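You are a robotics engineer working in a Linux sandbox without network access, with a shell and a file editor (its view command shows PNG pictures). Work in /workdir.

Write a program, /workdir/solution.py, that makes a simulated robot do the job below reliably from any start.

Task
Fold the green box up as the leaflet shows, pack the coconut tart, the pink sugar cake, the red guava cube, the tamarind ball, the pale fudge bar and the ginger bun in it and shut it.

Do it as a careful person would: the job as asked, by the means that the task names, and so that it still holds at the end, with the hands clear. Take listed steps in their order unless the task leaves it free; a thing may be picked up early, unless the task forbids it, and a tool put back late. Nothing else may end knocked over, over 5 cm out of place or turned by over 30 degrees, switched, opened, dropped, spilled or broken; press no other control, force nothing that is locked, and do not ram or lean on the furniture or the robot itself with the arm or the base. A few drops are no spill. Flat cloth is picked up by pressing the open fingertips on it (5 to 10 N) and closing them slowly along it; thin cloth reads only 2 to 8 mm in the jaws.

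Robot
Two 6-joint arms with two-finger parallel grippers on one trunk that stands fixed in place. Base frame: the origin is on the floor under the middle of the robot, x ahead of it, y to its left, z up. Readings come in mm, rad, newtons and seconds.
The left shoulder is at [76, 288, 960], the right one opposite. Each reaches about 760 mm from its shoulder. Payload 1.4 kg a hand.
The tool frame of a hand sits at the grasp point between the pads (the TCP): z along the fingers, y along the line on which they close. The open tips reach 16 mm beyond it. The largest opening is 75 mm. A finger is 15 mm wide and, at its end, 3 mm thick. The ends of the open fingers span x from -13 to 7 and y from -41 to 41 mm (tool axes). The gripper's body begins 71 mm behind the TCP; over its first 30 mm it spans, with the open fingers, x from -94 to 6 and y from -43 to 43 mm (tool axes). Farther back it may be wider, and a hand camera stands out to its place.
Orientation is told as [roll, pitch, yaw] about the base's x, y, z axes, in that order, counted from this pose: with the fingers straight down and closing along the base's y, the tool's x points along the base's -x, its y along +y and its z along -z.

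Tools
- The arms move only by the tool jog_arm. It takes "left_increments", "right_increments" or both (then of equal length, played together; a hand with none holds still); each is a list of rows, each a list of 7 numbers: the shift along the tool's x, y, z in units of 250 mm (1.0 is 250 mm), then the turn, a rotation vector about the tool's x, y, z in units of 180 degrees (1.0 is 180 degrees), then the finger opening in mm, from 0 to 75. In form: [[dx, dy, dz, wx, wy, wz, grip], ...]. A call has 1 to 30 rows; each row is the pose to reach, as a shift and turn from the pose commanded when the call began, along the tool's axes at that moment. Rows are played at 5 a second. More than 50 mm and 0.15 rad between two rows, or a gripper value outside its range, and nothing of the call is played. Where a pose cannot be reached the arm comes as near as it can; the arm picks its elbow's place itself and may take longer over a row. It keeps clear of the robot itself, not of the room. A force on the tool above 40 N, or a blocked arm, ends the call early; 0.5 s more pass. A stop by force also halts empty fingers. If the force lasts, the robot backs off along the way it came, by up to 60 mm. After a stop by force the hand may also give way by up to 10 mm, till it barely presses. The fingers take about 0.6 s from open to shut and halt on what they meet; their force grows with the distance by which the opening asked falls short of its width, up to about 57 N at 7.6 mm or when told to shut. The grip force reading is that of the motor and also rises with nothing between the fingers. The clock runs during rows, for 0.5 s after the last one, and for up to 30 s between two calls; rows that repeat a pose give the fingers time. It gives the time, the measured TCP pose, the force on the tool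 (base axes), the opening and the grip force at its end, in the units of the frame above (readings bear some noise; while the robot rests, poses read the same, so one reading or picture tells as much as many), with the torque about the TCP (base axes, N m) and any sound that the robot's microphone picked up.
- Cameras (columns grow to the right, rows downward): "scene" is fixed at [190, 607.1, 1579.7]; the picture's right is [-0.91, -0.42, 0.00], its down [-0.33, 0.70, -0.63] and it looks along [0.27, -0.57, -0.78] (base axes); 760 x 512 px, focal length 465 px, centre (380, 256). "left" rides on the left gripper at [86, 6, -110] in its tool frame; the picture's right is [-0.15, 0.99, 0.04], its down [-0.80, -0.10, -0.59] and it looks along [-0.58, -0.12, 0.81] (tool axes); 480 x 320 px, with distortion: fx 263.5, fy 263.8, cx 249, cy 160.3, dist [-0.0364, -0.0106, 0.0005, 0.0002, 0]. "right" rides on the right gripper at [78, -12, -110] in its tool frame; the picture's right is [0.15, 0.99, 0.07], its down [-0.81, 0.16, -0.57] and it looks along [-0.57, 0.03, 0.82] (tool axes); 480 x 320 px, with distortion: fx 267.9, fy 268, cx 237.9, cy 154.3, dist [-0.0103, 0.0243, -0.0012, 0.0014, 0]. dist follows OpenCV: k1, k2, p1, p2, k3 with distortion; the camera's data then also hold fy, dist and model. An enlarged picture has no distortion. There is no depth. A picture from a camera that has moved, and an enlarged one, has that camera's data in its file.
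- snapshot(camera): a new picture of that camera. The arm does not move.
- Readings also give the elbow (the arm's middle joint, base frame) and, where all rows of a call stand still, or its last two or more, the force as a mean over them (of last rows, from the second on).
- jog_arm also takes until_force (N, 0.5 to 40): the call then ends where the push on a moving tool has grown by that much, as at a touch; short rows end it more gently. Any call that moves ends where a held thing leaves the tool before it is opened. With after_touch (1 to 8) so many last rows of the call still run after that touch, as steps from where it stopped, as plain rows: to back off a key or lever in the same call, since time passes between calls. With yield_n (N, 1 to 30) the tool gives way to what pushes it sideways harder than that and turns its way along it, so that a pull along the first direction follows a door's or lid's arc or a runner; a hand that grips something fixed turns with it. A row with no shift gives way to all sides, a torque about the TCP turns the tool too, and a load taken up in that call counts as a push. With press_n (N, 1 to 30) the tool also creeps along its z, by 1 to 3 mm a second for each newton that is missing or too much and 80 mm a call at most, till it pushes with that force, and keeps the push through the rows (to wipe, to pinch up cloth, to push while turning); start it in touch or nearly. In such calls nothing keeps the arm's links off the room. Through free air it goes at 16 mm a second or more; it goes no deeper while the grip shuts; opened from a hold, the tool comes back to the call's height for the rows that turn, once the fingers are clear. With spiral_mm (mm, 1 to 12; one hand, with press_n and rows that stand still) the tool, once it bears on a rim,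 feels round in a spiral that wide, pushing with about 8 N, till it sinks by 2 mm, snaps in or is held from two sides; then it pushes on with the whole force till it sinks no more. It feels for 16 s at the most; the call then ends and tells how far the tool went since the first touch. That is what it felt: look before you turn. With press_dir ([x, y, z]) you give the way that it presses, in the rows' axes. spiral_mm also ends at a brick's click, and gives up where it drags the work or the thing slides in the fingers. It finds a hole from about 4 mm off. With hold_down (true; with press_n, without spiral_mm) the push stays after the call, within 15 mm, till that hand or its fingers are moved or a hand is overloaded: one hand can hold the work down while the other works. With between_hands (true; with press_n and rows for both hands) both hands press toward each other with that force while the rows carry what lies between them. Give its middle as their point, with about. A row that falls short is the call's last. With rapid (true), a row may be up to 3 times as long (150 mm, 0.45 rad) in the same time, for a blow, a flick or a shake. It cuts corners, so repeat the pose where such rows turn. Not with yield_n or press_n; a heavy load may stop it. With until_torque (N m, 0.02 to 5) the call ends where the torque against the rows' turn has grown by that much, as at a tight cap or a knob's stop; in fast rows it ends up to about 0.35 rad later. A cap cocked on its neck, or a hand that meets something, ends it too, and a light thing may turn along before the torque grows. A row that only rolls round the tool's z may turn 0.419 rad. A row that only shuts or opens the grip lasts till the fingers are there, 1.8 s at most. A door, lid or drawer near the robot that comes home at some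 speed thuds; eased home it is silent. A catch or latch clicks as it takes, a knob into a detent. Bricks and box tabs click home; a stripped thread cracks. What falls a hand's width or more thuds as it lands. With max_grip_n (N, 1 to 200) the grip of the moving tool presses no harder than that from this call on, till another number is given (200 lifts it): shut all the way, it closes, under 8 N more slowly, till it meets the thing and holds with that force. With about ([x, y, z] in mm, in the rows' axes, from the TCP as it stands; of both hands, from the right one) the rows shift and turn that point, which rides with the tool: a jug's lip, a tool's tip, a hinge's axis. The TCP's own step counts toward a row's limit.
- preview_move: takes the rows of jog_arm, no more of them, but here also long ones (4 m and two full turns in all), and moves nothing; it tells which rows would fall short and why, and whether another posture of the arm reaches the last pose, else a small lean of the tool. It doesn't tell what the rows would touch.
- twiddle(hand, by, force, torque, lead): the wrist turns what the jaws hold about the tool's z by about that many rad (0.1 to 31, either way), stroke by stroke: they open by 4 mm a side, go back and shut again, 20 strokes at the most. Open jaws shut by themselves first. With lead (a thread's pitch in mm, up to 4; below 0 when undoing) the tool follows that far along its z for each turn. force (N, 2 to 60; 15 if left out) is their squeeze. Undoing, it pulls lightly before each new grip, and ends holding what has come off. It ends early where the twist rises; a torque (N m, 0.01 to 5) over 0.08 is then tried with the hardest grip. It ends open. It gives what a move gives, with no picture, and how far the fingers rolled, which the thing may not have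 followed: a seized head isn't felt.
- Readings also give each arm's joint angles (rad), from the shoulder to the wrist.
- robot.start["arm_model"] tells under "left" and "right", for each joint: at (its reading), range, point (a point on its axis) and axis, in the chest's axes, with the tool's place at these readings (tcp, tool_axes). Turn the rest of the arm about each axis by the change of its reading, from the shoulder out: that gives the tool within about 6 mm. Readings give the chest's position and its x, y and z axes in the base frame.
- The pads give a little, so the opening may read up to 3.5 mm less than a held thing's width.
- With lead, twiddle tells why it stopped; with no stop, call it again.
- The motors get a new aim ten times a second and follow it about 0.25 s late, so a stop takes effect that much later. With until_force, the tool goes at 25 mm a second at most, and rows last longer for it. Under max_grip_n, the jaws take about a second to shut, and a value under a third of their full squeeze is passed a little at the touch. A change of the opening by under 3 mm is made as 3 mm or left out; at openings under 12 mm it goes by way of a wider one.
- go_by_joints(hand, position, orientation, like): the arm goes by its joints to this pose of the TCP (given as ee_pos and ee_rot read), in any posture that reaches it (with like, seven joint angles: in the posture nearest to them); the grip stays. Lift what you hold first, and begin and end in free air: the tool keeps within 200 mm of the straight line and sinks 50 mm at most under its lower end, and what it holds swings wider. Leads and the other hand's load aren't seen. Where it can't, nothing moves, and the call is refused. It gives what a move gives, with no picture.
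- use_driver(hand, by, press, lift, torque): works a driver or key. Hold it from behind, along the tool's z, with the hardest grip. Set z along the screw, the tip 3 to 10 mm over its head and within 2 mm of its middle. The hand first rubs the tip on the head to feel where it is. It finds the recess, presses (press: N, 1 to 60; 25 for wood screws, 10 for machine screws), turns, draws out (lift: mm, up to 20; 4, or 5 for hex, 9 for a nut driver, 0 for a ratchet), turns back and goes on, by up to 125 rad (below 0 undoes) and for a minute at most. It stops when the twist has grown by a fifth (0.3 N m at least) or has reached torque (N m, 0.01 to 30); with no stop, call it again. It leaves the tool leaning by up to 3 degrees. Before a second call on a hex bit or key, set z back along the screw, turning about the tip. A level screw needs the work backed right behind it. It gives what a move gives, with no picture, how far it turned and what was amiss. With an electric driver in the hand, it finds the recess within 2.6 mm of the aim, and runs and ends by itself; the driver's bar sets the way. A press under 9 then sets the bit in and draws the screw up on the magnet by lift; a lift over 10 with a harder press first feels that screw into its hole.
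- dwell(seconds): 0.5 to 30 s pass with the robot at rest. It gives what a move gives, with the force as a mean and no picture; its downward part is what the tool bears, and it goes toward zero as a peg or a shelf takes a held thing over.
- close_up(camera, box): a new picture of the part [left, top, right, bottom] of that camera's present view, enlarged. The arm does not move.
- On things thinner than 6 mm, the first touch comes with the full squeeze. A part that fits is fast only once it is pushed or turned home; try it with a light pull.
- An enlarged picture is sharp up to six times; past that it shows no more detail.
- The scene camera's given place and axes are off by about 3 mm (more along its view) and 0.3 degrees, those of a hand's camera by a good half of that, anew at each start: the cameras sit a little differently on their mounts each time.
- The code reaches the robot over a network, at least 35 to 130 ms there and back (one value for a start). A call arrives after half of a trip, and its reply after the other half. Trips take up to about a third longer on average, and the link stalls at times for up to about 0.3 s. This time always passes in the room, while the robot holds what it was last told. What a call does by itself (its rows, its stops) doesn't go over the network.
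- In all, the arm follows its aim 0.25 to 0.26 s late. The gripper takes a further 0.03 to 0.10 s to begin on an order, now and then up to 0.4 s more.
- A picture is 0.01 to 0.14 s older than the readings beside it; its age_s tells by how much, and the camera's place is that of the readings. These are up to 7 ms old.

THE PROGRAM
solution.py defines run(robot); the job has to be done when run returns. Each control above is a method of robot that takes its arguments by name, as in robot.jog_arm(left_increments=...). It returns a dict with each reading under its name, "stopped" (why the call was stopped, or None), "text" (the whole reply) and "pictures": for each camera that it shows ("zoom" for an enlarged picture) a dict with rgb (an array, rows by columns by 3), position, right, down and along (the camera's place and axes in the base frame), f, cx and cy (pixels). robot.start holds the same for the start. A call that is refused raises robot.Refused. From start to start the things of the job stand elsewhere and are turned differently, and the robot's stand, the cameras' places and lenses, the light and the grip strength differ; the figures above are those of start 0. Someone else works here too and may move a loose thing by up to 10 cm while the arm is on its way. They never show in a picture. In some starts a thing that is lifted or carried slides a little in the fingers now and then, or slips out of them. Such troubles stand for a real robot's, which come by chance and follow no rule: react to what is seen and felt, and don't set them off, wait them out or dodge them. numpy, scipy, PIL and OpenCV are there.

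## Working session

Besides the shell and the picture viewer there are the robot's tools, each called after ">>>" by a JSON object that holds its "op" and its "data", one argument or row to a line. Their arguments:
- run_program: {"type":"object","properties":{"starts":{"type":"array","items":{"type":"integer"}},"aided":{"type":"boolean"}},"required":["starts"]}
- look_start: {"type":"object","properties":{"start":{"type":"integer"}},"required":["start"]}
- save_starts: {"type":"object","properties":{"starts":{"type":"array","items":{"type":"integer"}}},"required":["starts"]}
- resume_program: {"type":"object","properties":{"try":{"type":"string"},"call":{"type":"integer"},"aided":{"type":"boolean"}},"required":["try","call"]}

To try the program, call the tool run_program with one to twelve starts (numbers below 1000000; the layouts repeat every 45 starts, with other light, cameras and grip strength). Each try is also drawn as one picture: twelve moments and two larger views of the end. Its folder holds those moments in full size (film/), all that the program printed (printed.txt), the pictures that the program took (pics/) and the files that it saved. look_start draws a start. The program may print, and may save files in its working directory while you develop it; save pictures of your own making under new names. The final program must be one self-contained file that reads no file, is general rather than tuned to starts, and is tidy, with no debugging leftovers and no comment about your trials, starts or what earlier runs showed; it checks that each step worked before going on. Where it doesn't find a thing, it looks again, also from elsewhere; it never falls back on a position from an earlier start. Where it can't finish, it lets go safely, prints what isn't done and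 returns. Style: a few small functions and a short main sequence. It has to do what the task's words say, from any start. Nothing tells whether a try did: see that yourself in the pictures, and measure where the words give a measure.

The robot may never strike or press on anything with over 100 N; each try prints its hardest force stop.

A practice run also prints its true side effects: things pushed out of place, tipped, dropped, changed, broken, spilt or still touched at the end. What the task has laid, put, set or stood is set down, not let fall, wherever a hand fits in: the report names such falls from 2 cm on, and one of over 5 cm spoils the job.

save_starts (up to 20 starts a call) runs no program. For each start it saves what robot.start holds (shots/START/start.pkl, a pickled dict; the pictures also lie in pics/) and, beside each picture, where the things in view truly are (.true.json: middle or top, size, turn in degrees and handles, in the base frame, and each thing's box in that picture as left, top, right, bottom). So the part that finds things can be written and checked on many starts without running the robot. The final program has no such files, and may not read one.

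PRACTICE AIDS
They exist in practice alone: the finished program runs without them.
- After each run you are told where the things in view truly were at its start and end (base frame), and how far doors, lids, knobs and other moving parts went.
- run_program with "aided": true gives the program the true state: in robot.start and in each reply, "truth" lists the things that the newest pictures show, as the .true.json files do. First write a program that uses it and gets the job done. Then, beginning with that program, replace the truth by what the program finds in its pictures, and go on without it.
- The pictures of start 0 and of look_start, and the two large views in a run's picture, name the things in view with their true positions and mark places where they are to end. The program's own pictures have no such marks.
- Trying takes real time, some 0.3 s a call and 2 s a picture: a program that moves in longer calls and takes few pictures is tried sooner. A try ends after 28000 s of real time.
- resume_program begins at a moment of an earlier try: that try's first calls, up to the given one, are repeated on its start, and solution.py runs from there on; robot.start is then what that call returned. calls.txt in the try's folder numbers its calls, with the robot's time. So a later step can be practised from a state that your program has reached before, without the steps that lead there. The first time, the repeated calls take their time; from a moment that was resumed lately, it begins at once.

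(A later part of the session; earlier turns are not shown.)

>>> {"op": "run_program", "data": {
  "starts": [0],
  "aided": true
}}

```text
start 0: the program ran to its end; ended at 1 s after 14 calls; force stops 0; side effects: none; picture: runs/003_start0/film.png
truly, at the start (base frame, mm): green box middle [428.0, 93.0, 738.0], turned 19.0 degrees; coconut tart middle [664.0, -187.0, 751.0], turned -24.0 degrees; green box inside top [427.0, 95.0, 739.0], turned 19.0 degrees; pink sugar cake middle [620.0, -255.0, 752.0], turned -53.0 degrees; red guava cube middle [514.0, -202.0, 752.0], turned 165.0 degrees; tamarind ball middle [566.0, -325.0, 753.0], turned 88.0 degrees; pale fudge bar middle [590.0, -146.0, 750.0], turned -166.0 degrees; ginger bun middle [499.0, -278.0, 752.0], turned 173.0 degrees; green box left side middle [307.0, 51.0, 738.0], turned to 0.0 degrees (shut 90.0, open 0.0); green box left back ear middle [273.0, 149.0, 738.0], turned to 0.0 degrees (shut 90.0, open 0.0); green box left front ear middle [341.0, -48.0, 738.0], turned to 0.0 degrees (shut 90.0, open 0.0); green box back wall middle [394.0, 191.0, 738.0], turned to -0.0 degrees (shut 90.0, open 0.0); green box front wall middle [462.0, -4.0, 738.0], turned to -0.0 degrees (shut 90.0, open 0.0); green box wall top middle [470.0, -28.0, 738.0], turned to -0.0 degrees (shut 90.0, open 0.0); green box left lid wing middle [249.0, 248.0, 738.0], turned to 0.0 degrees (shut 90.0, open 0.0); green box inner wall middle [478.0, -51.0, 738.0], turned to 0.0 degrees (shut 90.0, open 0.0)
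truly, at the end (base frame, mm): green box middle [428.0, 93.0, 738.0], turned 19.0 degrees; coconut tart middle [664.0, -187.0, 751.0], turned -24.0 degrees; green box inside top [427.0, 95.0, 739.0], turned 19.0 degrees; pink sugar cake middle [620.0, -255.0, 752.0], turned -53.0 degrees; red guava cube middle [514.0, -202.0, 752.0], turned 165.0 degrees; tamarind ball middle [566.0, -325.0, 753.0], turned 88.0 degrees; pale fudge bar middle [590.0, -146.0, 750.0], turned -166.0 degrees; ginger bun middle [499.0, -278.0, 752.0], turned 173.0 degrees; green box left side middle [307.0, 51.0, 738.0], turned to 0.0 degrees (shut 90.0, open 0.0); green box left back ear middle [273.0, 149.0, 738.0], turned to 0.0 degrees (shut 90.0, open 0.0); green box left front ear middle [341.0, -48.0, 738.0], turned to 0.0 degrees (shut 90.0, open 0.0); green box back wall middle [394.0, 191.0, 738.0], turned to -0.0 degrees (shut 90.0, open 0.0); green box front wall middle [462.0, -4.0, 738.0], turned to -0.0 degrees (shut 90.0, open 0.0); green box wall top middle [470.0, -28.0, 738.0], turned to -0.0 degrees (shut 90.0, open 0.0); green box left lid wing middle [249.0, 248.0, 738.0], turned to 0.0 degrees (shut 90.0, open 0.0); green box inner wall middle [478.0, -51.0, 738.0], turned to 0.0 degrees (shut 90.0, open 0.0)
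truly, parts that move: green box left side turns from 90 (shut) to 0 (open) degrees: 0 at the start, 0 to 0 on the way, 0 at the end; green box left back ear turns from 90 (shut) to 0 (open) degrees: 0 at the start, 0 to 0 on the way, 0 at the end; green box left front ear turns from 90 (shut) to 0 (open) degrees: 0 at the start, 0 to 0 on the way, 0 at the end; green box back wall turns from 90 (shut) to 0 (open) degrees: -0 at the start, -0 to -0 on the way, -0 at the end; green box front wall turns from 90 (shut) to 0 (open) degrees: -0 at the start, -0 to -0 on the way, -0 at the end; green box wall top turns from 90 (shut) to 0 (open) degrees: -0 at the start, -0 to -0 on the way, -0 at the end; green box left lid wing turns from 90 (shut) to 0 (open) degrees: 0 at the start, 0 to 0 on the way, 0 at the end; green box inner wall turns from 90 (shut) to 0 (open) degrees: 0 at the start, 0 to 0 on the way, 0 at the end
```

```bash
cd /workdir; mkdir -p dev; cat > dev/u.py <<'E'
import json,glob,numpy as np,cv2
def load(p):
    p=p.replace('.png','').replace('.json','')
    c=json.load(open(p+'.json')); c['rgb']=cv2.imread(p+'.png')[...,::-1].copy(); return c
def proj(c,P):
    P=np.asarray(P,float)-np.array(c['position'])
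    x=P@np.array(c['right']);y=P@np.array(c['down']);z=P@np.array(c['along'])
    x=x/z;y=y/z
    if c.get('dist') is not None:
        k1,k2,p1,p2,k3=c['dist'];r=x*x+y*y;k=1+k1*r+k2*r*r+k3*r**3
        x,y=x*k+2*p1*x*y+p2*(r+2*x*x),y*k+p1*(r+2*y*y)+2*p2*x*y
    return np.stack([c['cx']+c['f']*x,c['cy']+c.get('fy',c['f'])*y],-1)
def ray(c,uv):
    uv=np.asarray(uv,float).reshape(-1,2)
    K=np.array([[c['f'],0,c['cx']],[0,c.get('fy',c['f']),c['cy']],[0,0,1]])
    n=cv2.undistortPoints(uv[:,None],K,np.array(c.get('dist') or [0]*5,float))[:,0]
    d=n[:,:1]*np.array(c['right'])+n[:,1:]*np.array(c['down'])+np.array(c['along'])
    return d/np.linalg.norm(d,axis=1,keepdims=True)
def mosaic(cs,P):
    acc=np.zeros(P.shape[:2]+(3,));w=np.zeros(P.shape[:2])
    for c in cs:
        uv=proj(c,P).astype(np.float32)-0.5;h,ww=c['rgb'].shape[:2]
        m=(uv[...,0]>1)&(uv[...,0]<ww-2)&(uv[...,1]>1)&(uv[...,1]<h-2)
        acc+=cv2.remap(c['rgb'],uv[...,0],uv[...,1],cv2.INTER_CUBIC)*m[...,None];w+=m
    return (acc/np.maximum(w,1)[...,None]).astype(np.uint8)
def save(p,im): cv2.imwrite(p,im[...,::-1] if im.ndim==3 else im)
E
cat > dev/leaf.py <<'E'
from u import *
R='/workdir/runs/003_start0/pics/'
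cs=[load(p) for p in sorted(glob.glob(R+'*zoom.png'))]
z=load('/workdir/runs/002_start0/pics/001_zoom.png')
q=np.float32([[163,288],[444,19],[579,224],[385,495]])
W,H=1600,1150
M=cv2.getPerspectiveTransform(np.float32([[0,0],[W,0],[W,H],[0,H]]),q)
g=np.stack(np.meshgrid(np.arange(W),np.arange(H)),-1).astype(np.float32)
uv=cv2.perspectiveTransform(g.reshape(-1,1,2),M)
P=(ray(z,uv)*1000+z['position']).reshape(H,W,3)
save('/tmp/leaf.png',mosaic(cs,P))
a=np.radians(19.1);ex=np.array([np.cos(a),np.sin(a),0]);ey=np.array([-np.sin(a),np.cos(a),0])
s=3
Y,X=np.meshgrid(np.arange(-200,360,1/s),np.arange(-180,180,1/s))
P=np.array([428,93,739])+X[...,None]*ex+Y[...,None]*ey
im=mosaic(cs,P)
im=np.clip(im*1.5,0,255).astype(np.uint8)
for y in range(-200,360,20):
    cv2.line(im,((y+200)*s,0),((y+200)*s,15),(255,0,0));cv2.putText(im,str(y),((y+200)*s,28),0,.4,(255,0,0))
for x in range(-180,180,20):
    cv2.line(im,(0,(x+180)*s),(15,(x+180)*s),(255,0,0));cv2.putText(im,str(x),(16,(x+180)*s),0,.4,(255,0,0))
save('/tmp/blank.png',im)
E
cd dev; python3 leaf.py
```

```text
(no output)
```

View /tmp/leaf.png

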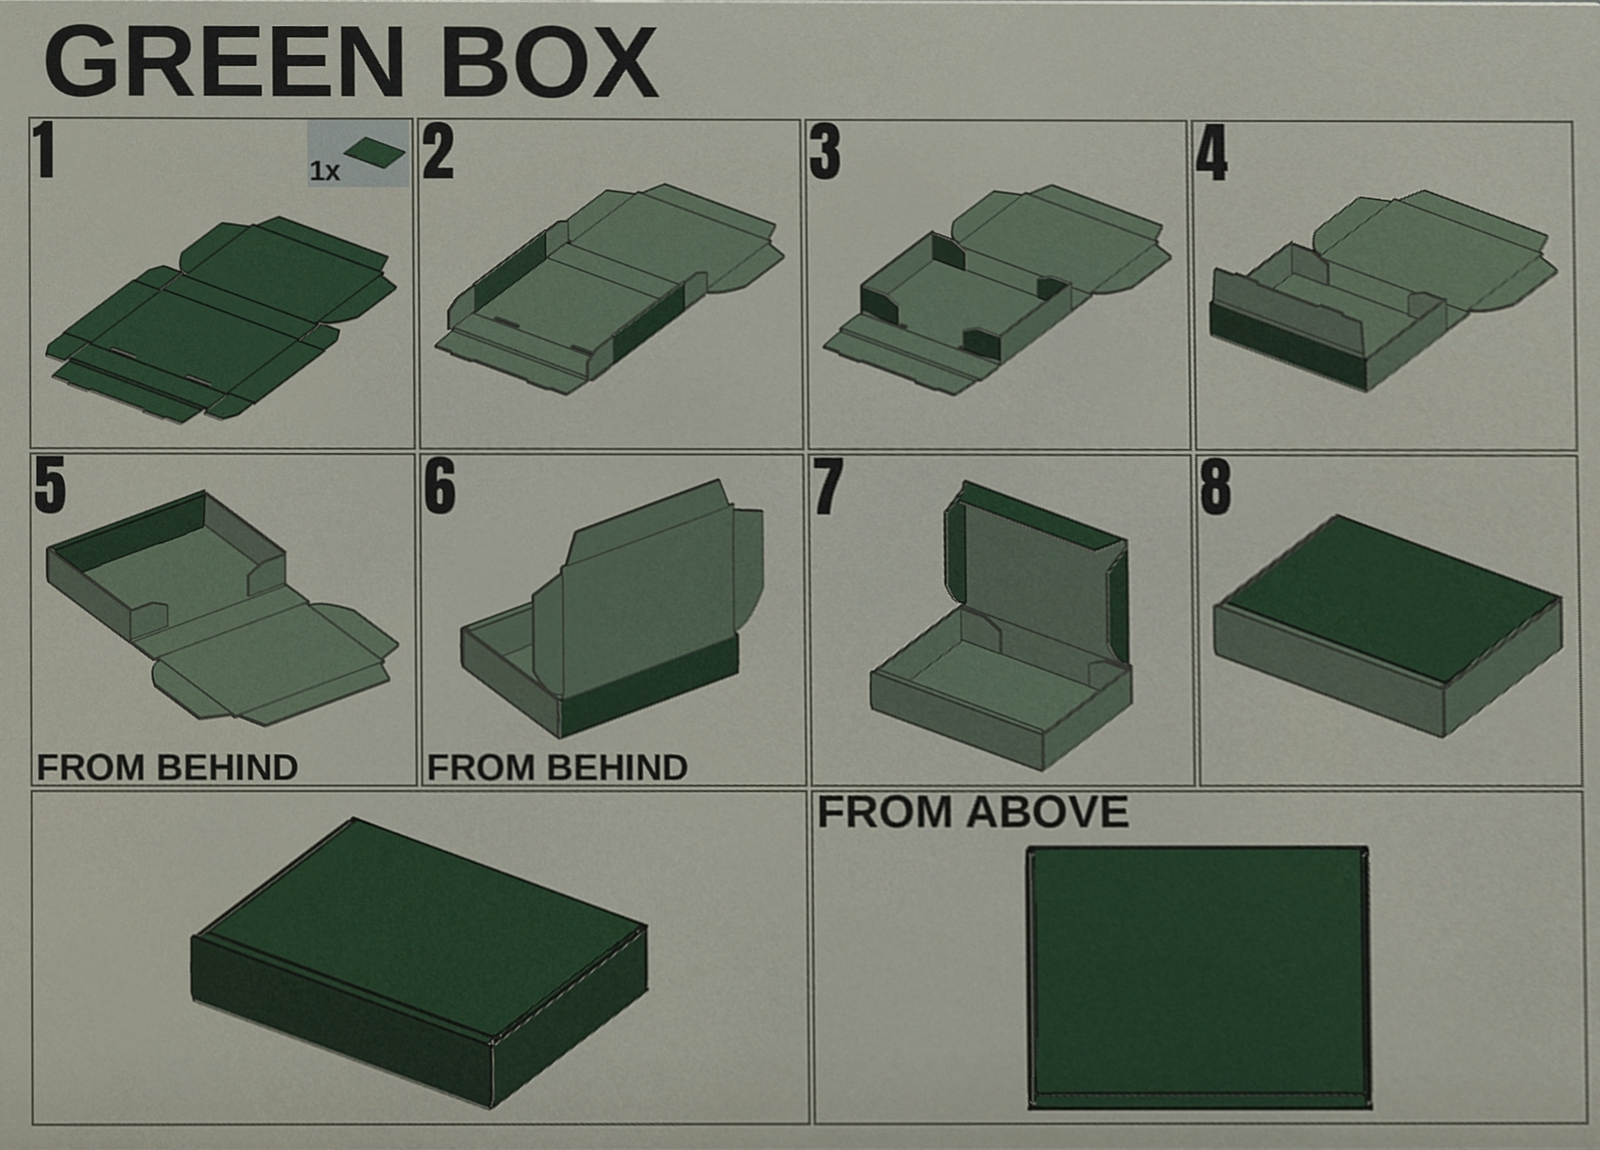

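View /tmp/blank.png

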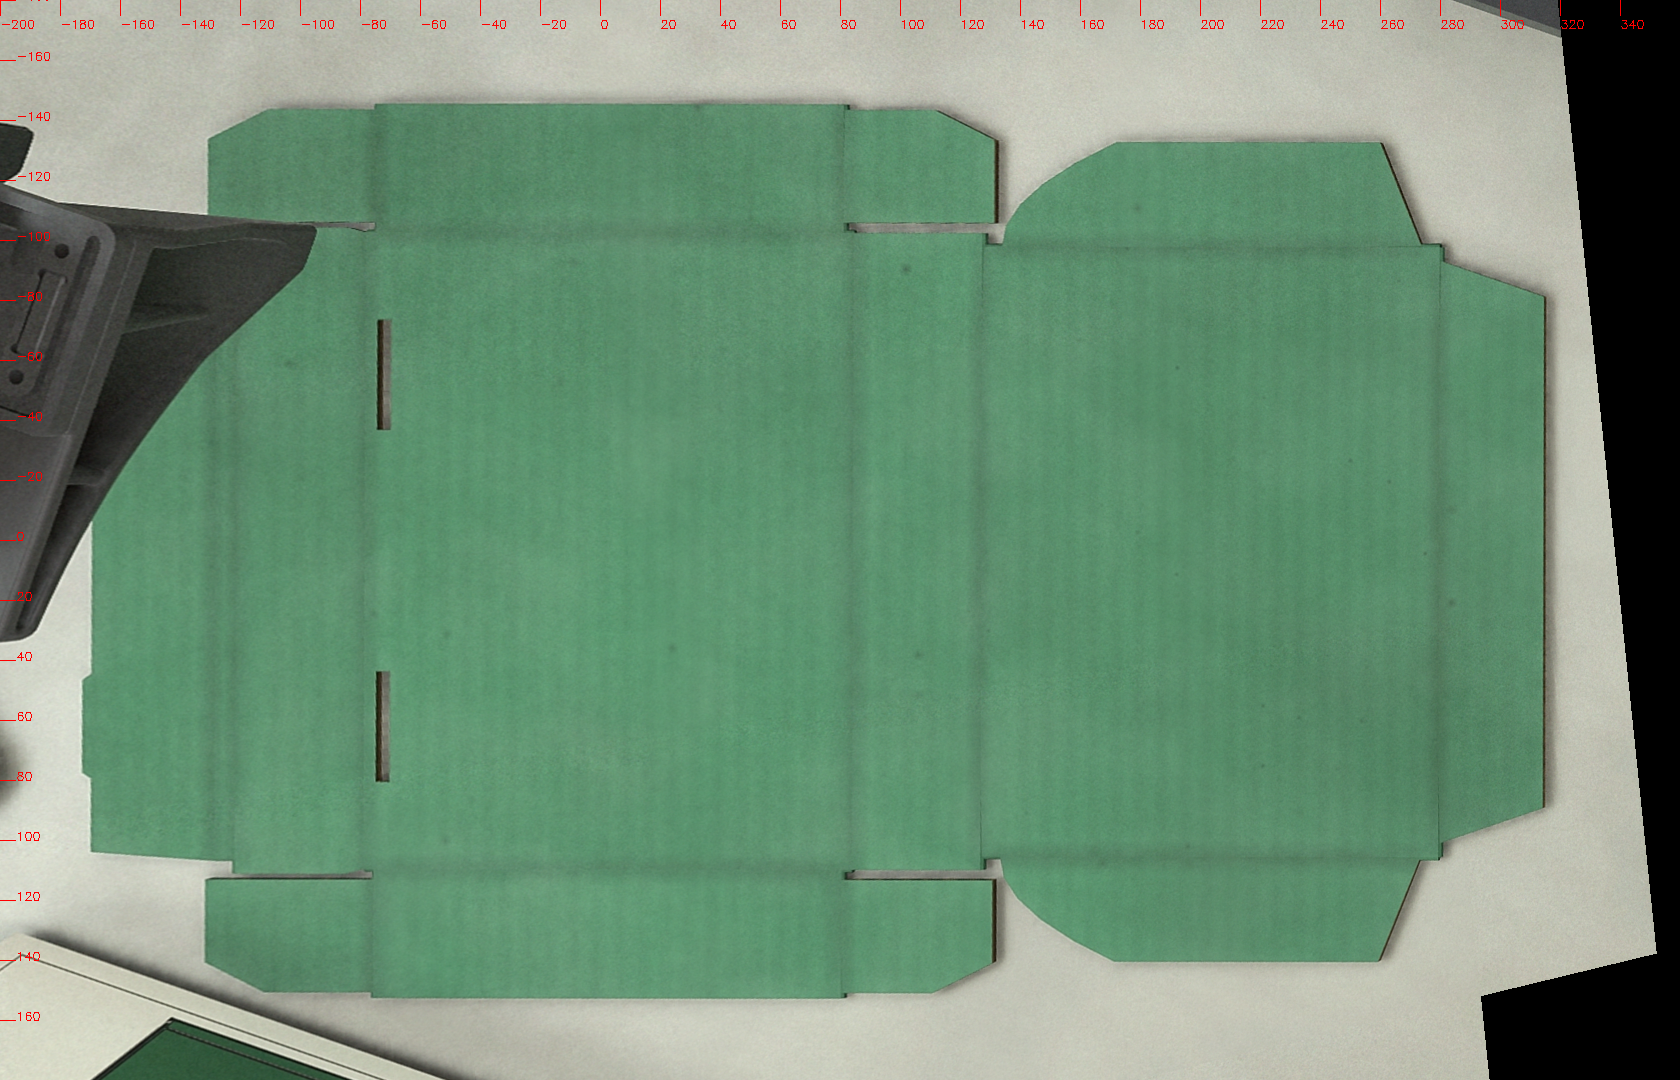

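```bash
cd /workdir/dev; cat > top.py <<'E'
from u import *
ims=[]
for i in range(20):
    c=load(f'/workdir/shots/{i}/pics/000_scene.png')
    T={t['name']:t for t in json.load(open(f'/workdir/shots/{i}/pics/000_scene.true.json'))['things']}
    z=T['green box']['foot_top_z'][0]
    s=3.5
    Y,X=np.meshgrid(np.arange(700,-650,-s),np.arange(900,0,-s))
    im=mosaic([c],np.stack([X,Y,X*0+z],-1)).copy()
    f=lambda x,y:(int((700-y)/s),int((900-x)/s))
    for y in(300,-300): cv2.circle(im,f(60,y),int(500/s),(255,255,0),1)
    for x in range(100,900,100):
        for y in range(-600,700,100): cv2.circle(im,f(x,y),2 if (x,y)==(400,0) else 0,(255,0,0),2 if y==0 else 1)
    cv2.putText(im,str(i),(5,20),0,.7,(255,0,0),2)
    ims.append(im)
save('/tmp/m.png',np.vstack([np.hstack(ims[k*5:k*5+5]) for k in range(4)]))
E
python3 top.py
```

```text
(no output)
```

View /tmp/m.png

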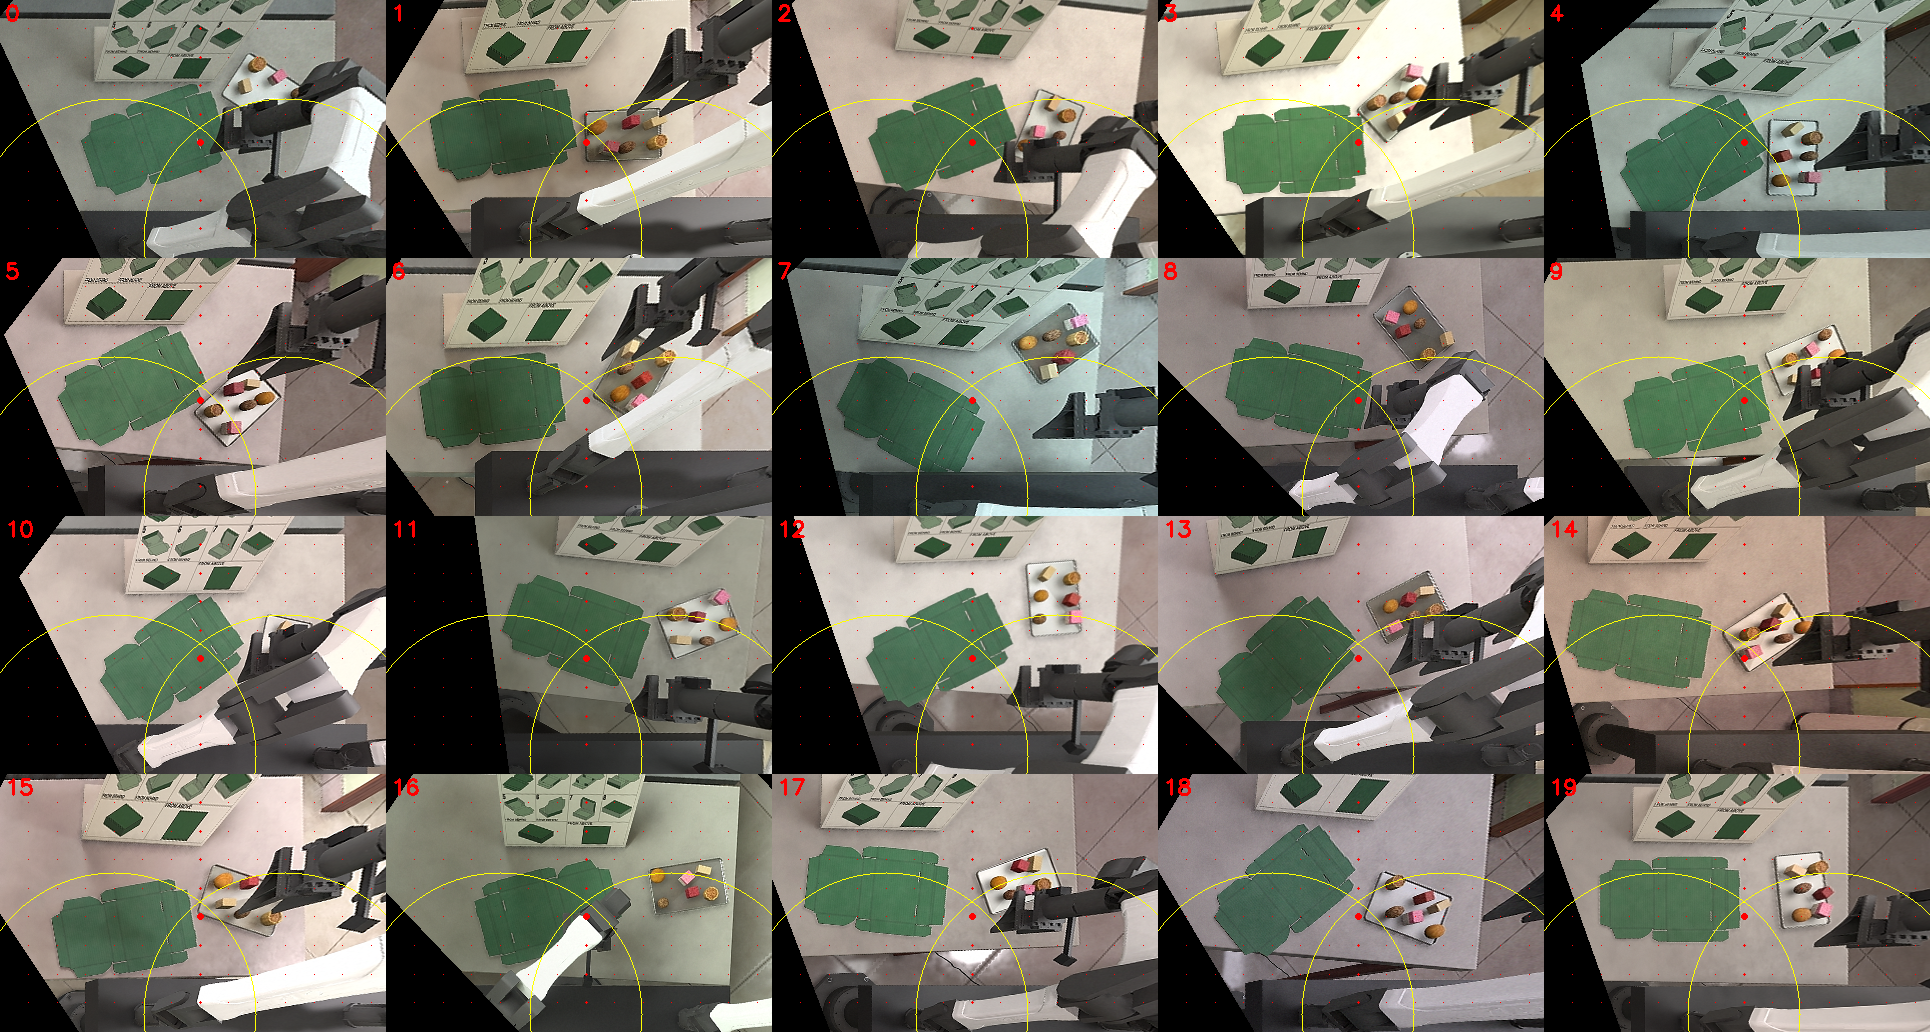

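```bash
cd /workdir; cat > dev/lib0.py <<'E'
import numpy as np, cv2, time, pickle, os
from scipy.spatial.transform import Rotation as Rot
DOWN=np.diag([-1.,1.,-1.])
def ori(rpy): return Rot.from_euler('xyz',rpy).as_matrix()@DOWN
def rpy(R): return Rot.from_matrix(R@DOWN).as_euler('xyz')
def rx(a): return Rot.from_euler('x',a,degrees=True).as_matrix()
def ry(a): return Rot.from_euler('y',a,degrees=True).as_matrix()
def rz(a): return Rot.from_euler('z',a,degrees=True).as_matrix()
def proj(c,P):
    P=np.asarray(P,float)-np.array(c['position'])
    z=P@np.array(c['along'])
    return np.stack([c['cx']+c['f']*(P@np.array(c['right']))/z,c['cy']+c['f']*(P@np.array(c['down']))/z],-1)
class Bot:
    def __init__(s,robot):
        s.r=robot; s.last=robot.start
        s.cmd={h:(np.array(s.last[h+'_ee_pos']),ori(s.last[h+'_ee_rot'])) for h in('left','right')}
        s.grip={h:75 for h in s.cmd}
        s.scene=robot.start['pictures'].get('scene')
    def meas(s,h): return np.array(s.last[h+'_ee_pos']),ori(s.last[h+'_ee_rot'])
    def move(s,step=40,astep=.14,hold=0,**kw):
        T={h:kw.pop(h) for h in('left','right') if h in kw}
        n=1
        for h,(p,R,g) in T.items():
            p0,R0=s.cmd[h]
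            n=max(n,int(np.ceil(np.linalg.norm(p-p0)/step)),int(np.ceil(Rot.from_matrix(R0.T@R).magnitude()/astep)))
        path={}
        for h,(p,R,g) in T.items():
            p0,R0=s.cmd[h];w=Rot.from_matrix(R0.T@R).as_rotvec()
            path[h]=[(p0+(np.array(p)-p0)*t,R0@Rot.from_rotvec(w*t).as_matrix(),g) for t in list(np.arange(1,n+1)/n)+[1]*hold]
        return s.play(path,**kw)
    def play(s,path,**kw):
        n=len(next(iter(path.values())))
        for i in range(0,n,30):
            a={}
            for h,L in path.items():
                p0,R0=s.cmd[h]
                a[h+'_increments']=[[*map(float,R0.T@(p-p0)/250),*map(float,Rot.from_matrix(R0.T@R).as_rotvec()/np.pi),float(g)] for p,R,g in L[i:i+30]]
                s.cmd[h]=L[i:i+30][-1][:2]
            s.last=s.r.jog_arm(**a,**kw)
            if s.last['stopped']: print('STOP',s.last['stopped']); break
        return s.last
    def show(s,h,tag=''):
        p,R=s.meas(h);p0,R0=s.cmd[h]
        print(tag,h,'t',s.last['t'],'cmd',p0.round(1),'err',(p-p0).round(1),np.degrees(Rot.from_matrix(R@R0.T).as_rotvec()).round(1),'F',s.last[h+'_force'],s.last[h+'_gripper_width'])
    def zoom(s,P,w=126):
        u,v=proj(s.scene,P);h=w*512/760
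        u=np.clip(u,w/2,760-w/2);v=np.clip(v,h/2,512-h/2)
        return s.r.close_up(camera='scene',box=[int(u-w/2),int(v-h/2),int(u+w/2),int(v+h/2)])
E
cat > solution.py <<'E'
import sys,os
print(os.getcwd(),os.listdir('.'))
sys.path.insert(0,'/workdir/dev')
from lib0 import *
def run(robot):
    b=Bot(robot);t=time.time()
    P=np.array([330,420,950.])
    r=b.move(left=(P,DOWN,75));print(r['text'],r.keys(),r['pictures'].keys());b.show('left');print(time.time()-t)
    P=np.array([420,520,1000.])
    for k,(R,g) in enumerate([(rz(45)@ry(-80)@DOWN,75),(rz(45)@ry(-80)@DOWN,0),(rz(45)@ry(-80)@DOWN@rz(90),0),(rz(45)@ry(-80)@DOWN@rz(-90),0),(rz(45)@ry(-80)@DOWN@rz(-45),75)]):
        b.move(left=(P,R,g),hold=3);b.show('left');print(time.time()-t)
        b.zoom(P-R[:,2]*90,300);b.zoom(P-R[:,2]*20,126);robot.snapshot(camera='left');print(time.time()-t)
    robot.close_up(camera='left',box=[120,100,240,180])
E
```

```text
(no output)
```

>>> {"op": "run_program", "data": {
  "starts": [0],
  "aided": true
}}

```text
start 0: the program ran to its end; ended at 21 s after 22 calls; force stops 0; side effects: none; picture: runs/004_start0/film.png
truly, at the start (base frame, mm): green box middle [428.0, 93.0, 738.0], turned 19.0 degrees; coconut tart middle [664.0, -187.0, 751.0], turned -24.0 degrees; green box inside top [427.0, 95.0, 739.0], turned 19.0 degrees; pink sugar cake middle [620.0, -255.0, 752.0], turned -53.0 degrees; red guava cube middle [514.0, -202.0, 752.0], turned 165.0 degrees; tamarind ball middle [566.0, -325.0, 753.0], turned 88.0 degrees; pale fudge bar middle [590.0, -146.0, 750.0], turned -166.0 degrees; ginger bun middle [499.0, -278.0, 752.0], turned 173.0 degrees; green box left side middle [307.0, 51.0, 738.0], turned to 0.0 degrees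 (shut 90.0, open 0.0); green box left back ear middle [273.0, 149.0, 738.0], turned to 0.0 degrees (shut 90.0, open 0.0); green box left front ear middle [341.0, -48.0, 738.0], turned to 0.0 degrees (shut 90.0, open 0.0); green box back wall middle [394.0, 191.0, 738.0], turned to -0.0 degrees (shut 90.0, open 0.0); green box front wall middle [462.0, -4.0, 738.0], turned to -0.0 degrees (shut 90.0, open 0.0); green box wall top middle [470.0, -28.0, 738.0], turned to -0.0 degrees (shut 90.0, open 0.0); green box left lid wing middle [249.0, 248.0, 738.0], turned to 0.0 degrees (shut 90.0, open 0.0); green box inner wall middle [478.0, -51.0, 738.0], turned to 0.0 degrees (shut 90.0, open 0.0)
truly, at the end (base frame, mm): green box middle [428.0, 93.0, 738.0], turned 19.0 degrees; coconut tart middle [664.0, -187.0, 751.0], turned -24.0 degrees; green box inside top [427.0, 95.0, 739.0], turned 19.0 degrees; pink sugar cake middle [620.0, -255.0, 752.0], turned -53.0 degrees; red guava cube middle [514.0, -202.0, 752.0], turned 165.0 degrees; tamarind ball middle [566.0, -325.0, 753.0], turned 88.0 degrees; pale fudge bar middle [590.0, -146.0, 750.0], turned -166.0 degrees; ginger bun middle [499.0, -278.0, 752.0], turned 173.0 degrees; green box lid flap middle [331.0, 372.0, 738.0], turned to 0.0 degrees (shut 90.0, open 0.0); green box right lid wing middle [473.0, 325.0, 738.0], turned to 0.0 degrees (shut 90.0, open 0.0); green box lid middle [362.0, 284.0, 738.0], turned to 0.0 degrees (shut 90.0, open 0.0); green box right back ear middle [515.0, 232.0, 738.0], turned to 0.0 degrees (shut 90.0, open 0.0); green box left lid wing middle [249.0, 248.0, 738.0], turned to 0.0 degrees (shut 90.0, open 0.0); green box back wall middle [394.0, 191.0, 738.0], turned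 to -0.0 degrees (shut 90.0, open 0.0)
truly, parts that move: green box left side turns from 90 (shut) to 0 (open) degrees: 0 at the start, 0 to 0 on the way, 0 at the end; green box left back ear turns from 90 (shut) to 0 (open) degrees: 0 at the start, 0 to 0 on the way, 0 at the end; green box left front ear turns from 90 (shut) to 0 (open) degrees: 0 at the start, 0 to 0 on the way, 0 at the end; green box back wall turns from 90 (shut) to 0 (open) degrees: -0 at the start, -0 to -0 on the way, -0 at the end; green box front wall turns from 90 (shut) to 0 (open) degrees: -0 at the start, -0 to -0 on the way, -0 at the end; green box wall top turns from 90 (shut) to 0 (open) degrees: -0 at the start, -0 to -0 on the way, -0 at the end; green box left lid wing turns from 90 (shut) to 0 (open) degrees: 0 at the start, 0 to 0 on the way, 0 at the end; green box inner wall turns from 90 (shut) to 0 (open) degrees: 0 at the start, 0 to 0 on the way, 0 at the end
/workdir/runs/004_start0 ['.link', 'solution.py', 'printed.txt', 'pics']
t: 2.4
left_ee_pos: [328.2, 420.3, 952.3]
left_ee_rot: [0.023, -0.01, 0.038]
left_force: [-5.6, -1.5, -2.0]
left_ft_torque: [0.03, -0.07, 0.1]
left_gripper_width: 75.0
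left_grasp_force: 0.0
left_joint angles: [-0.363, 0.229, 0.0, 1.679, 1.216, 1.588, -0.325]
left_elbow: [135.1, 327.9, 1216.9]
right_ee_pos: [219.8, -504.0, 995.3]
right_ee_rot: [-0.012, 0.0, -0.016]
right_force: [0.1, -0.1, -0.6]
right_ft_torque: [0.0, 0.03, -0.01]
right_gripper_width: 75.0
right_grasp_force: 0.1
right_joint angles: [-0.782, 0.058, 0.0, 1.707, 1.37, 1.58, -0.766]
right_elbow: [84.9, -325.0, 1223.9]
left joints allow a turn about the tool's z of: [1.745, -2.618]
chest position: [-0.0, 0.2, 960.1]
chest axes: [[1.0, 0.0, 0.0], [0.0, 1.0, -0.0001], [0.0, 0.0001, 1.0]] dict_keys(['stopped', 'text', 't', 'left_ee_pos', 'left_ee_rot', 'left_force', 'left_ft_torque', 'left_gripper_width', 'left_grasp_force', 'left_joint angles', 'left_elbow', 'right_ee_pos', 'right_ee_rot', 'right_force', 'right_ft_torque', 'right_gripper_width', 'right_grasp_force', 'right_joint angles', 'right_elbow', "left joints allow a turn about the tool's z of", 'chest position', 'chest axes', 'truth', 'pictures']) dict_keys([])
 left t 2.4 cmd [330. 420. 950.] err [-1.8  0.3  2.3] [ 1.3 -0.5  2.2] F [-5.6, -1.5, -2.0] 75.0
1.7846310138702393
 left t 5.9 cmd [ 420.  520. 1000.] err [-0.3  0.   5.2] [ 0.5  0.5 -0.9] F [0.6, 0.8, 2.8] 75.0
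4.544291973114014
8.834911823272705
 left t 8.0 cmd [ 420.  520. 1000.] err [-1.1  0.7  5.2] [ 0.6  0.4 -0.7] F [-0.6, 0.8, 2.5] 0.0
10.18871545791626
12.82758903503418
 left t 11.7 cmd [ 420.  520. 1000.] err [1.9 0.4 5.2] [-0.8 -1.1 -0.3] F [0.2, 1.5, 3.5] 0.0
15.209835529327393
17.91079568862915
 left t 17.6 cmd [ 420.  520. 1000.] err [0.9 0.4 5.6] [0.9 0.2 0.1] F [-0.1, -1.1, 3.6] 0.0
21.995482444763184
24.933884143829346
 left t 20.5 cmd [ 420.  520. 1000.] err [ -1.5  -1.6 -11.6] [-1.4  0.2 -0.4] F [-0.4, 1.6, -5.3] 75.0
27.26352882385254
30.20248031616211
```

```bash
cd /workdir; cat > dev/mont.py <<'E'
#!/usr/bin/env python3
# usage: mont.py run cols width [glob filter] [from:to]
import sys,glob,cv2,numpy as np
run=sys.argv[1];cols=int(sys.argv[2]);w=int(sys.argv[3]);pat=sys.argv[4] if len(sys.argv)>4 else '*'
d=sorted(glob.glob('/workdir/runs/*'),key=lambda p:int(p.split('/')[-1].split('_')[0]))[-1] if run=='last' else glob.glob('/workdir/runs/%03d_*'%int(run))[0]
fs=[f for f in sorted(glob.glob(d+'/pics/*'+pat+'*.png')) if '/000_' not in f] if '/' not in pat else sorted(glob.glob(d+'/'+pat))
if len(sys.argv)>5:
    a=sys.argv[5]
    fs=eval('fs['+a+']') if ':' in a else [fs[int(i)] for i in a.split(',')]
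h=int(w*512/760);ims=[]
for f in fs:
    im=cv2.imread(f);im=(255*(im/255.)**.7).astype(np.uint8)
    im=cv2.resize(im,(w,h),interpolation=cv2.INTER_AREA);cv2.putText(im,f.split('/')[-1][:-4],(3,14),0,.5,(0,0,255),1);ims.append(im)
while len(ims)%cols: ims.append(ims[0]*0)
cv2.imwrite('/tmp/m.png',np.vstack([np.hstack(ims[i:i+cols]) for i in range(0,len(ims),cols)]))
print(d,len(fs))
E
chmod +x dev/mont.py; dev/mont.py last 3 560 '*' :15
```

```text
/workdir/runs/004_start0 15
```

View /tmp/m.png

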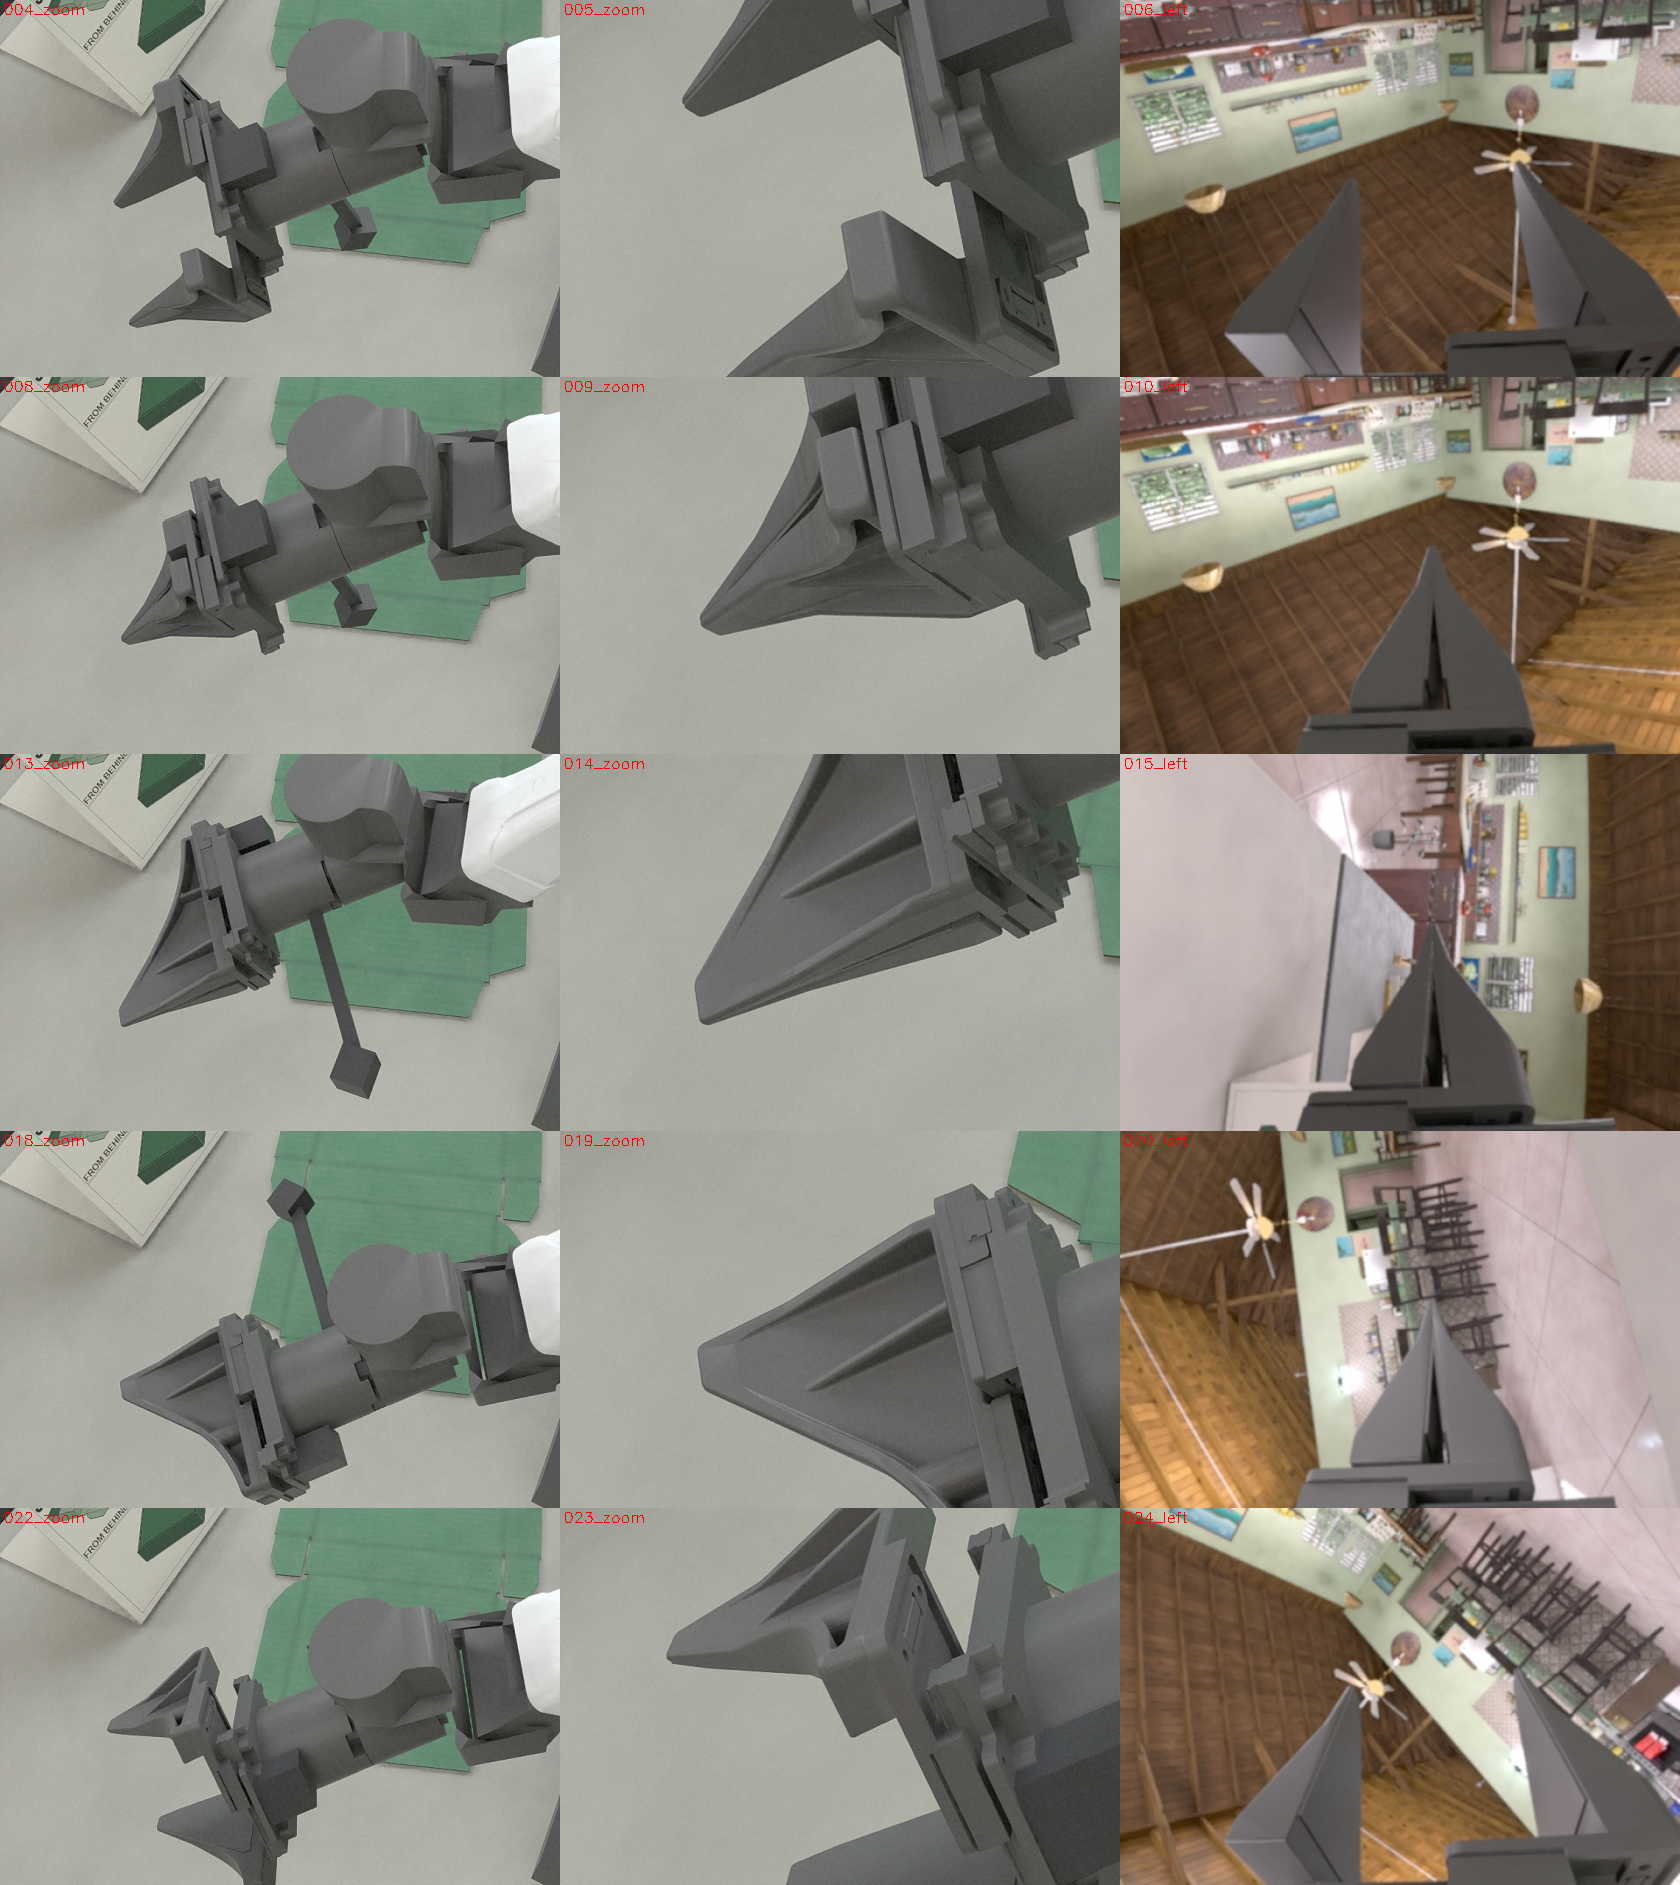

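```bash
cd /workdir/dev; cat > fing.py <<'E'
from u import *
from lib0 import rz,ry,DOWN
R0='/workdir/runs/004_start0/pics/'
out=[]
for names,R,err in [(['013_zoom'],rz(45)@ry(-80)@DOWN@rz(90),[1.9,.4,5.2]),(['018_zoom'],rz(45)@ry(-80)@DOWN@rz(-90),[.9,.4,5.6])]:
    P0=np.array([420,520,1000.])+err
    s=3.5
    X,Z=np.meshgrid(np.arange(-120,120,1/s),np.arange(-200,30,1/s))
    P=P0+X[...,None]*R[:,0]+Z[...,None]*R[:,2]
    cs=[load(R0+n) for n in names]
    print(R.T@(np.array(cs[0]['position'])-P0))
    im=mosaic(cs,P);im=(255*(im/255.)**.55).astype(np.uint8)
    for x in range(-120,120,20):
        cv2.putText(im,str(x),(int((x+120)*s),12),0,.4,(255,0,0))
        for z in range(-200,30,20):
            cv2.circle(im,(int((x+120)*s),int((z+200)*s)),1,(255,0,0),-1)
            cv2.putText(im,str(z),(0,int((z+200)*s)),0,.4,(255,0,0))
    out.append(im)
save('/tmp/m.png',np.hstack(out))
E
python3 fing.py
```

```text
[ 225.28422049  547.94326497 -200.87296576]
[-224.5771137  -547.67212967 -200.10714225]
```

View /tmp/m.png

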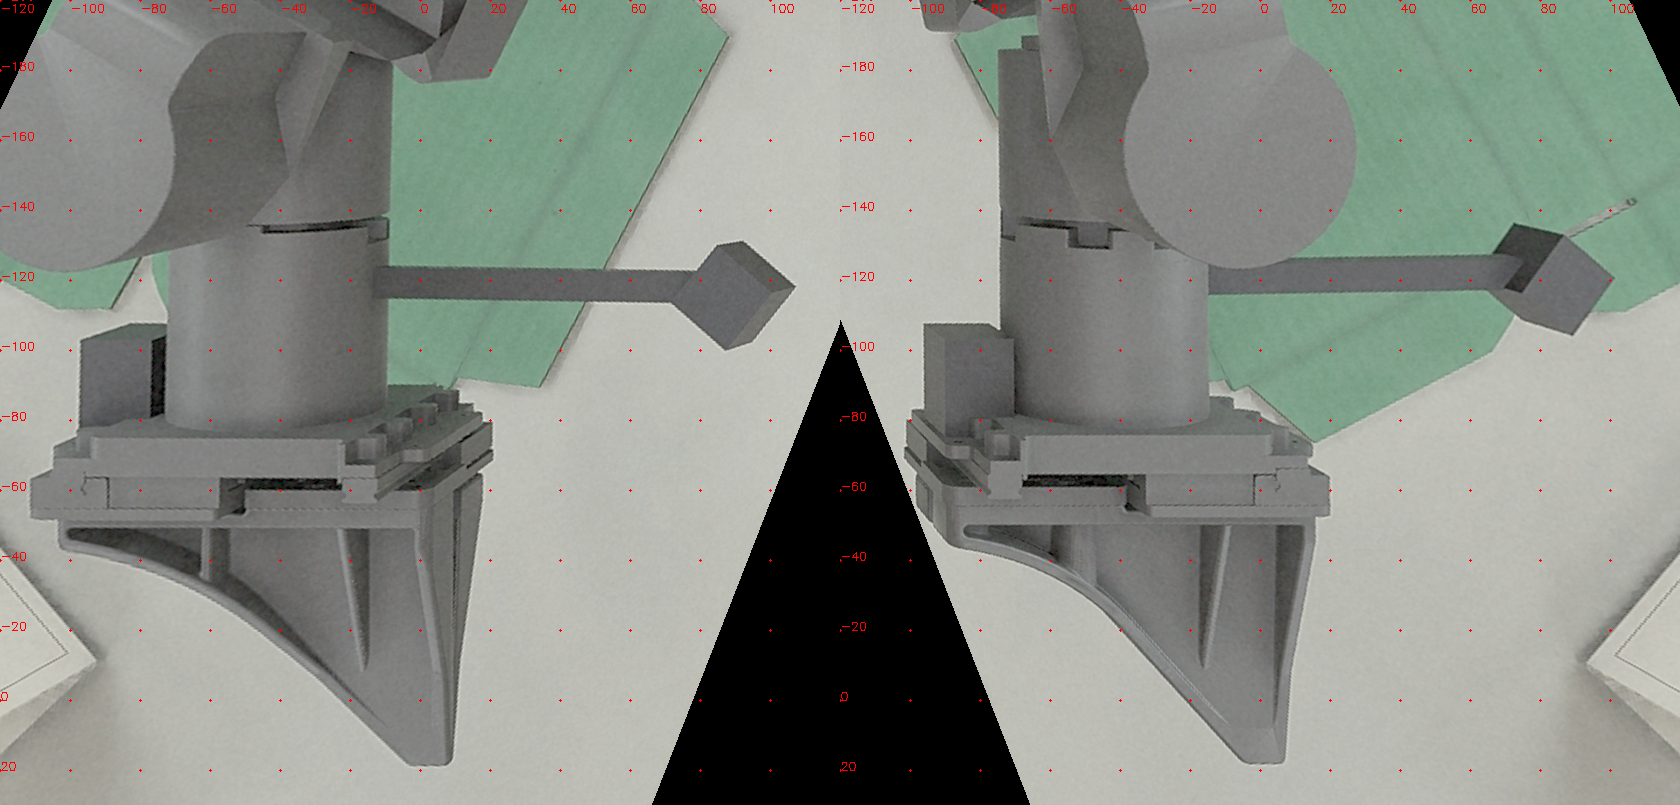

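```bash
cd /workdir; cat >> dev/lib0.py <<'E'
def parts(r):
    return {t['name'][10:]:t['now'] for t in r.get('truth',[]) if 'now' in t}
def boxpose(r):
    t=[t for t in r['truth'] if t['name']=='green box'][0]
    return t['centre'],t['yaw'],t['tilt']
E
cat > solution.py <<'E'
import sys,os
sys.path.insert(0,'/workdir/dev')
from lib0 import *
def run(robot):
    b=Bot(robot)
    B=rz(19.1);O=np.array([428,93,736.])
    W=lambda x,y,z:O+B@np.array([x,y,z])
    def tip(p,R,g=0): return (p-R[:,2]*16,R,g)
    def st(tag):
        r=b.zoom(W(-110,0,30),170);print(tag,{k:v for k,v in parts(r).items() if abs(v)>0},boxpose(r))
    RL=B@rz(-90)@ry(0)@DOWN
    RL=B@rz(-60)@DOWN
    b.move(left=tip(W(0,65,100),RL),hold=2);b.show('left')
    for z in(20,10,5,0,-5,-10,-15):
        b.move(left=tip(W(0,65,z),RL),hold=2);b.show('left',z)
    RR=B@ry(-20)@rz(90)@DOWN
    b.move(right=tip(W(-170,-40,150),RR),hold=2);b.show('right')
    for z in(20,10,5,0,-5):
        b.move(right=tip(W(-170,-40,z),RR),hold=2);b.show('right',z)
    st('a');robot.snapshot(camera='right')
    for x,z in[(-155,-4),(-148,-3),(-142,-2),(-140,10),(-134,20),(-124,25),(-110,28)]:
        b.move(right=tip(W(x,-40,z),RR),hold=2,step=5);b.show('right',(x,z));st('b')
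E
```

```text
(no output)
```

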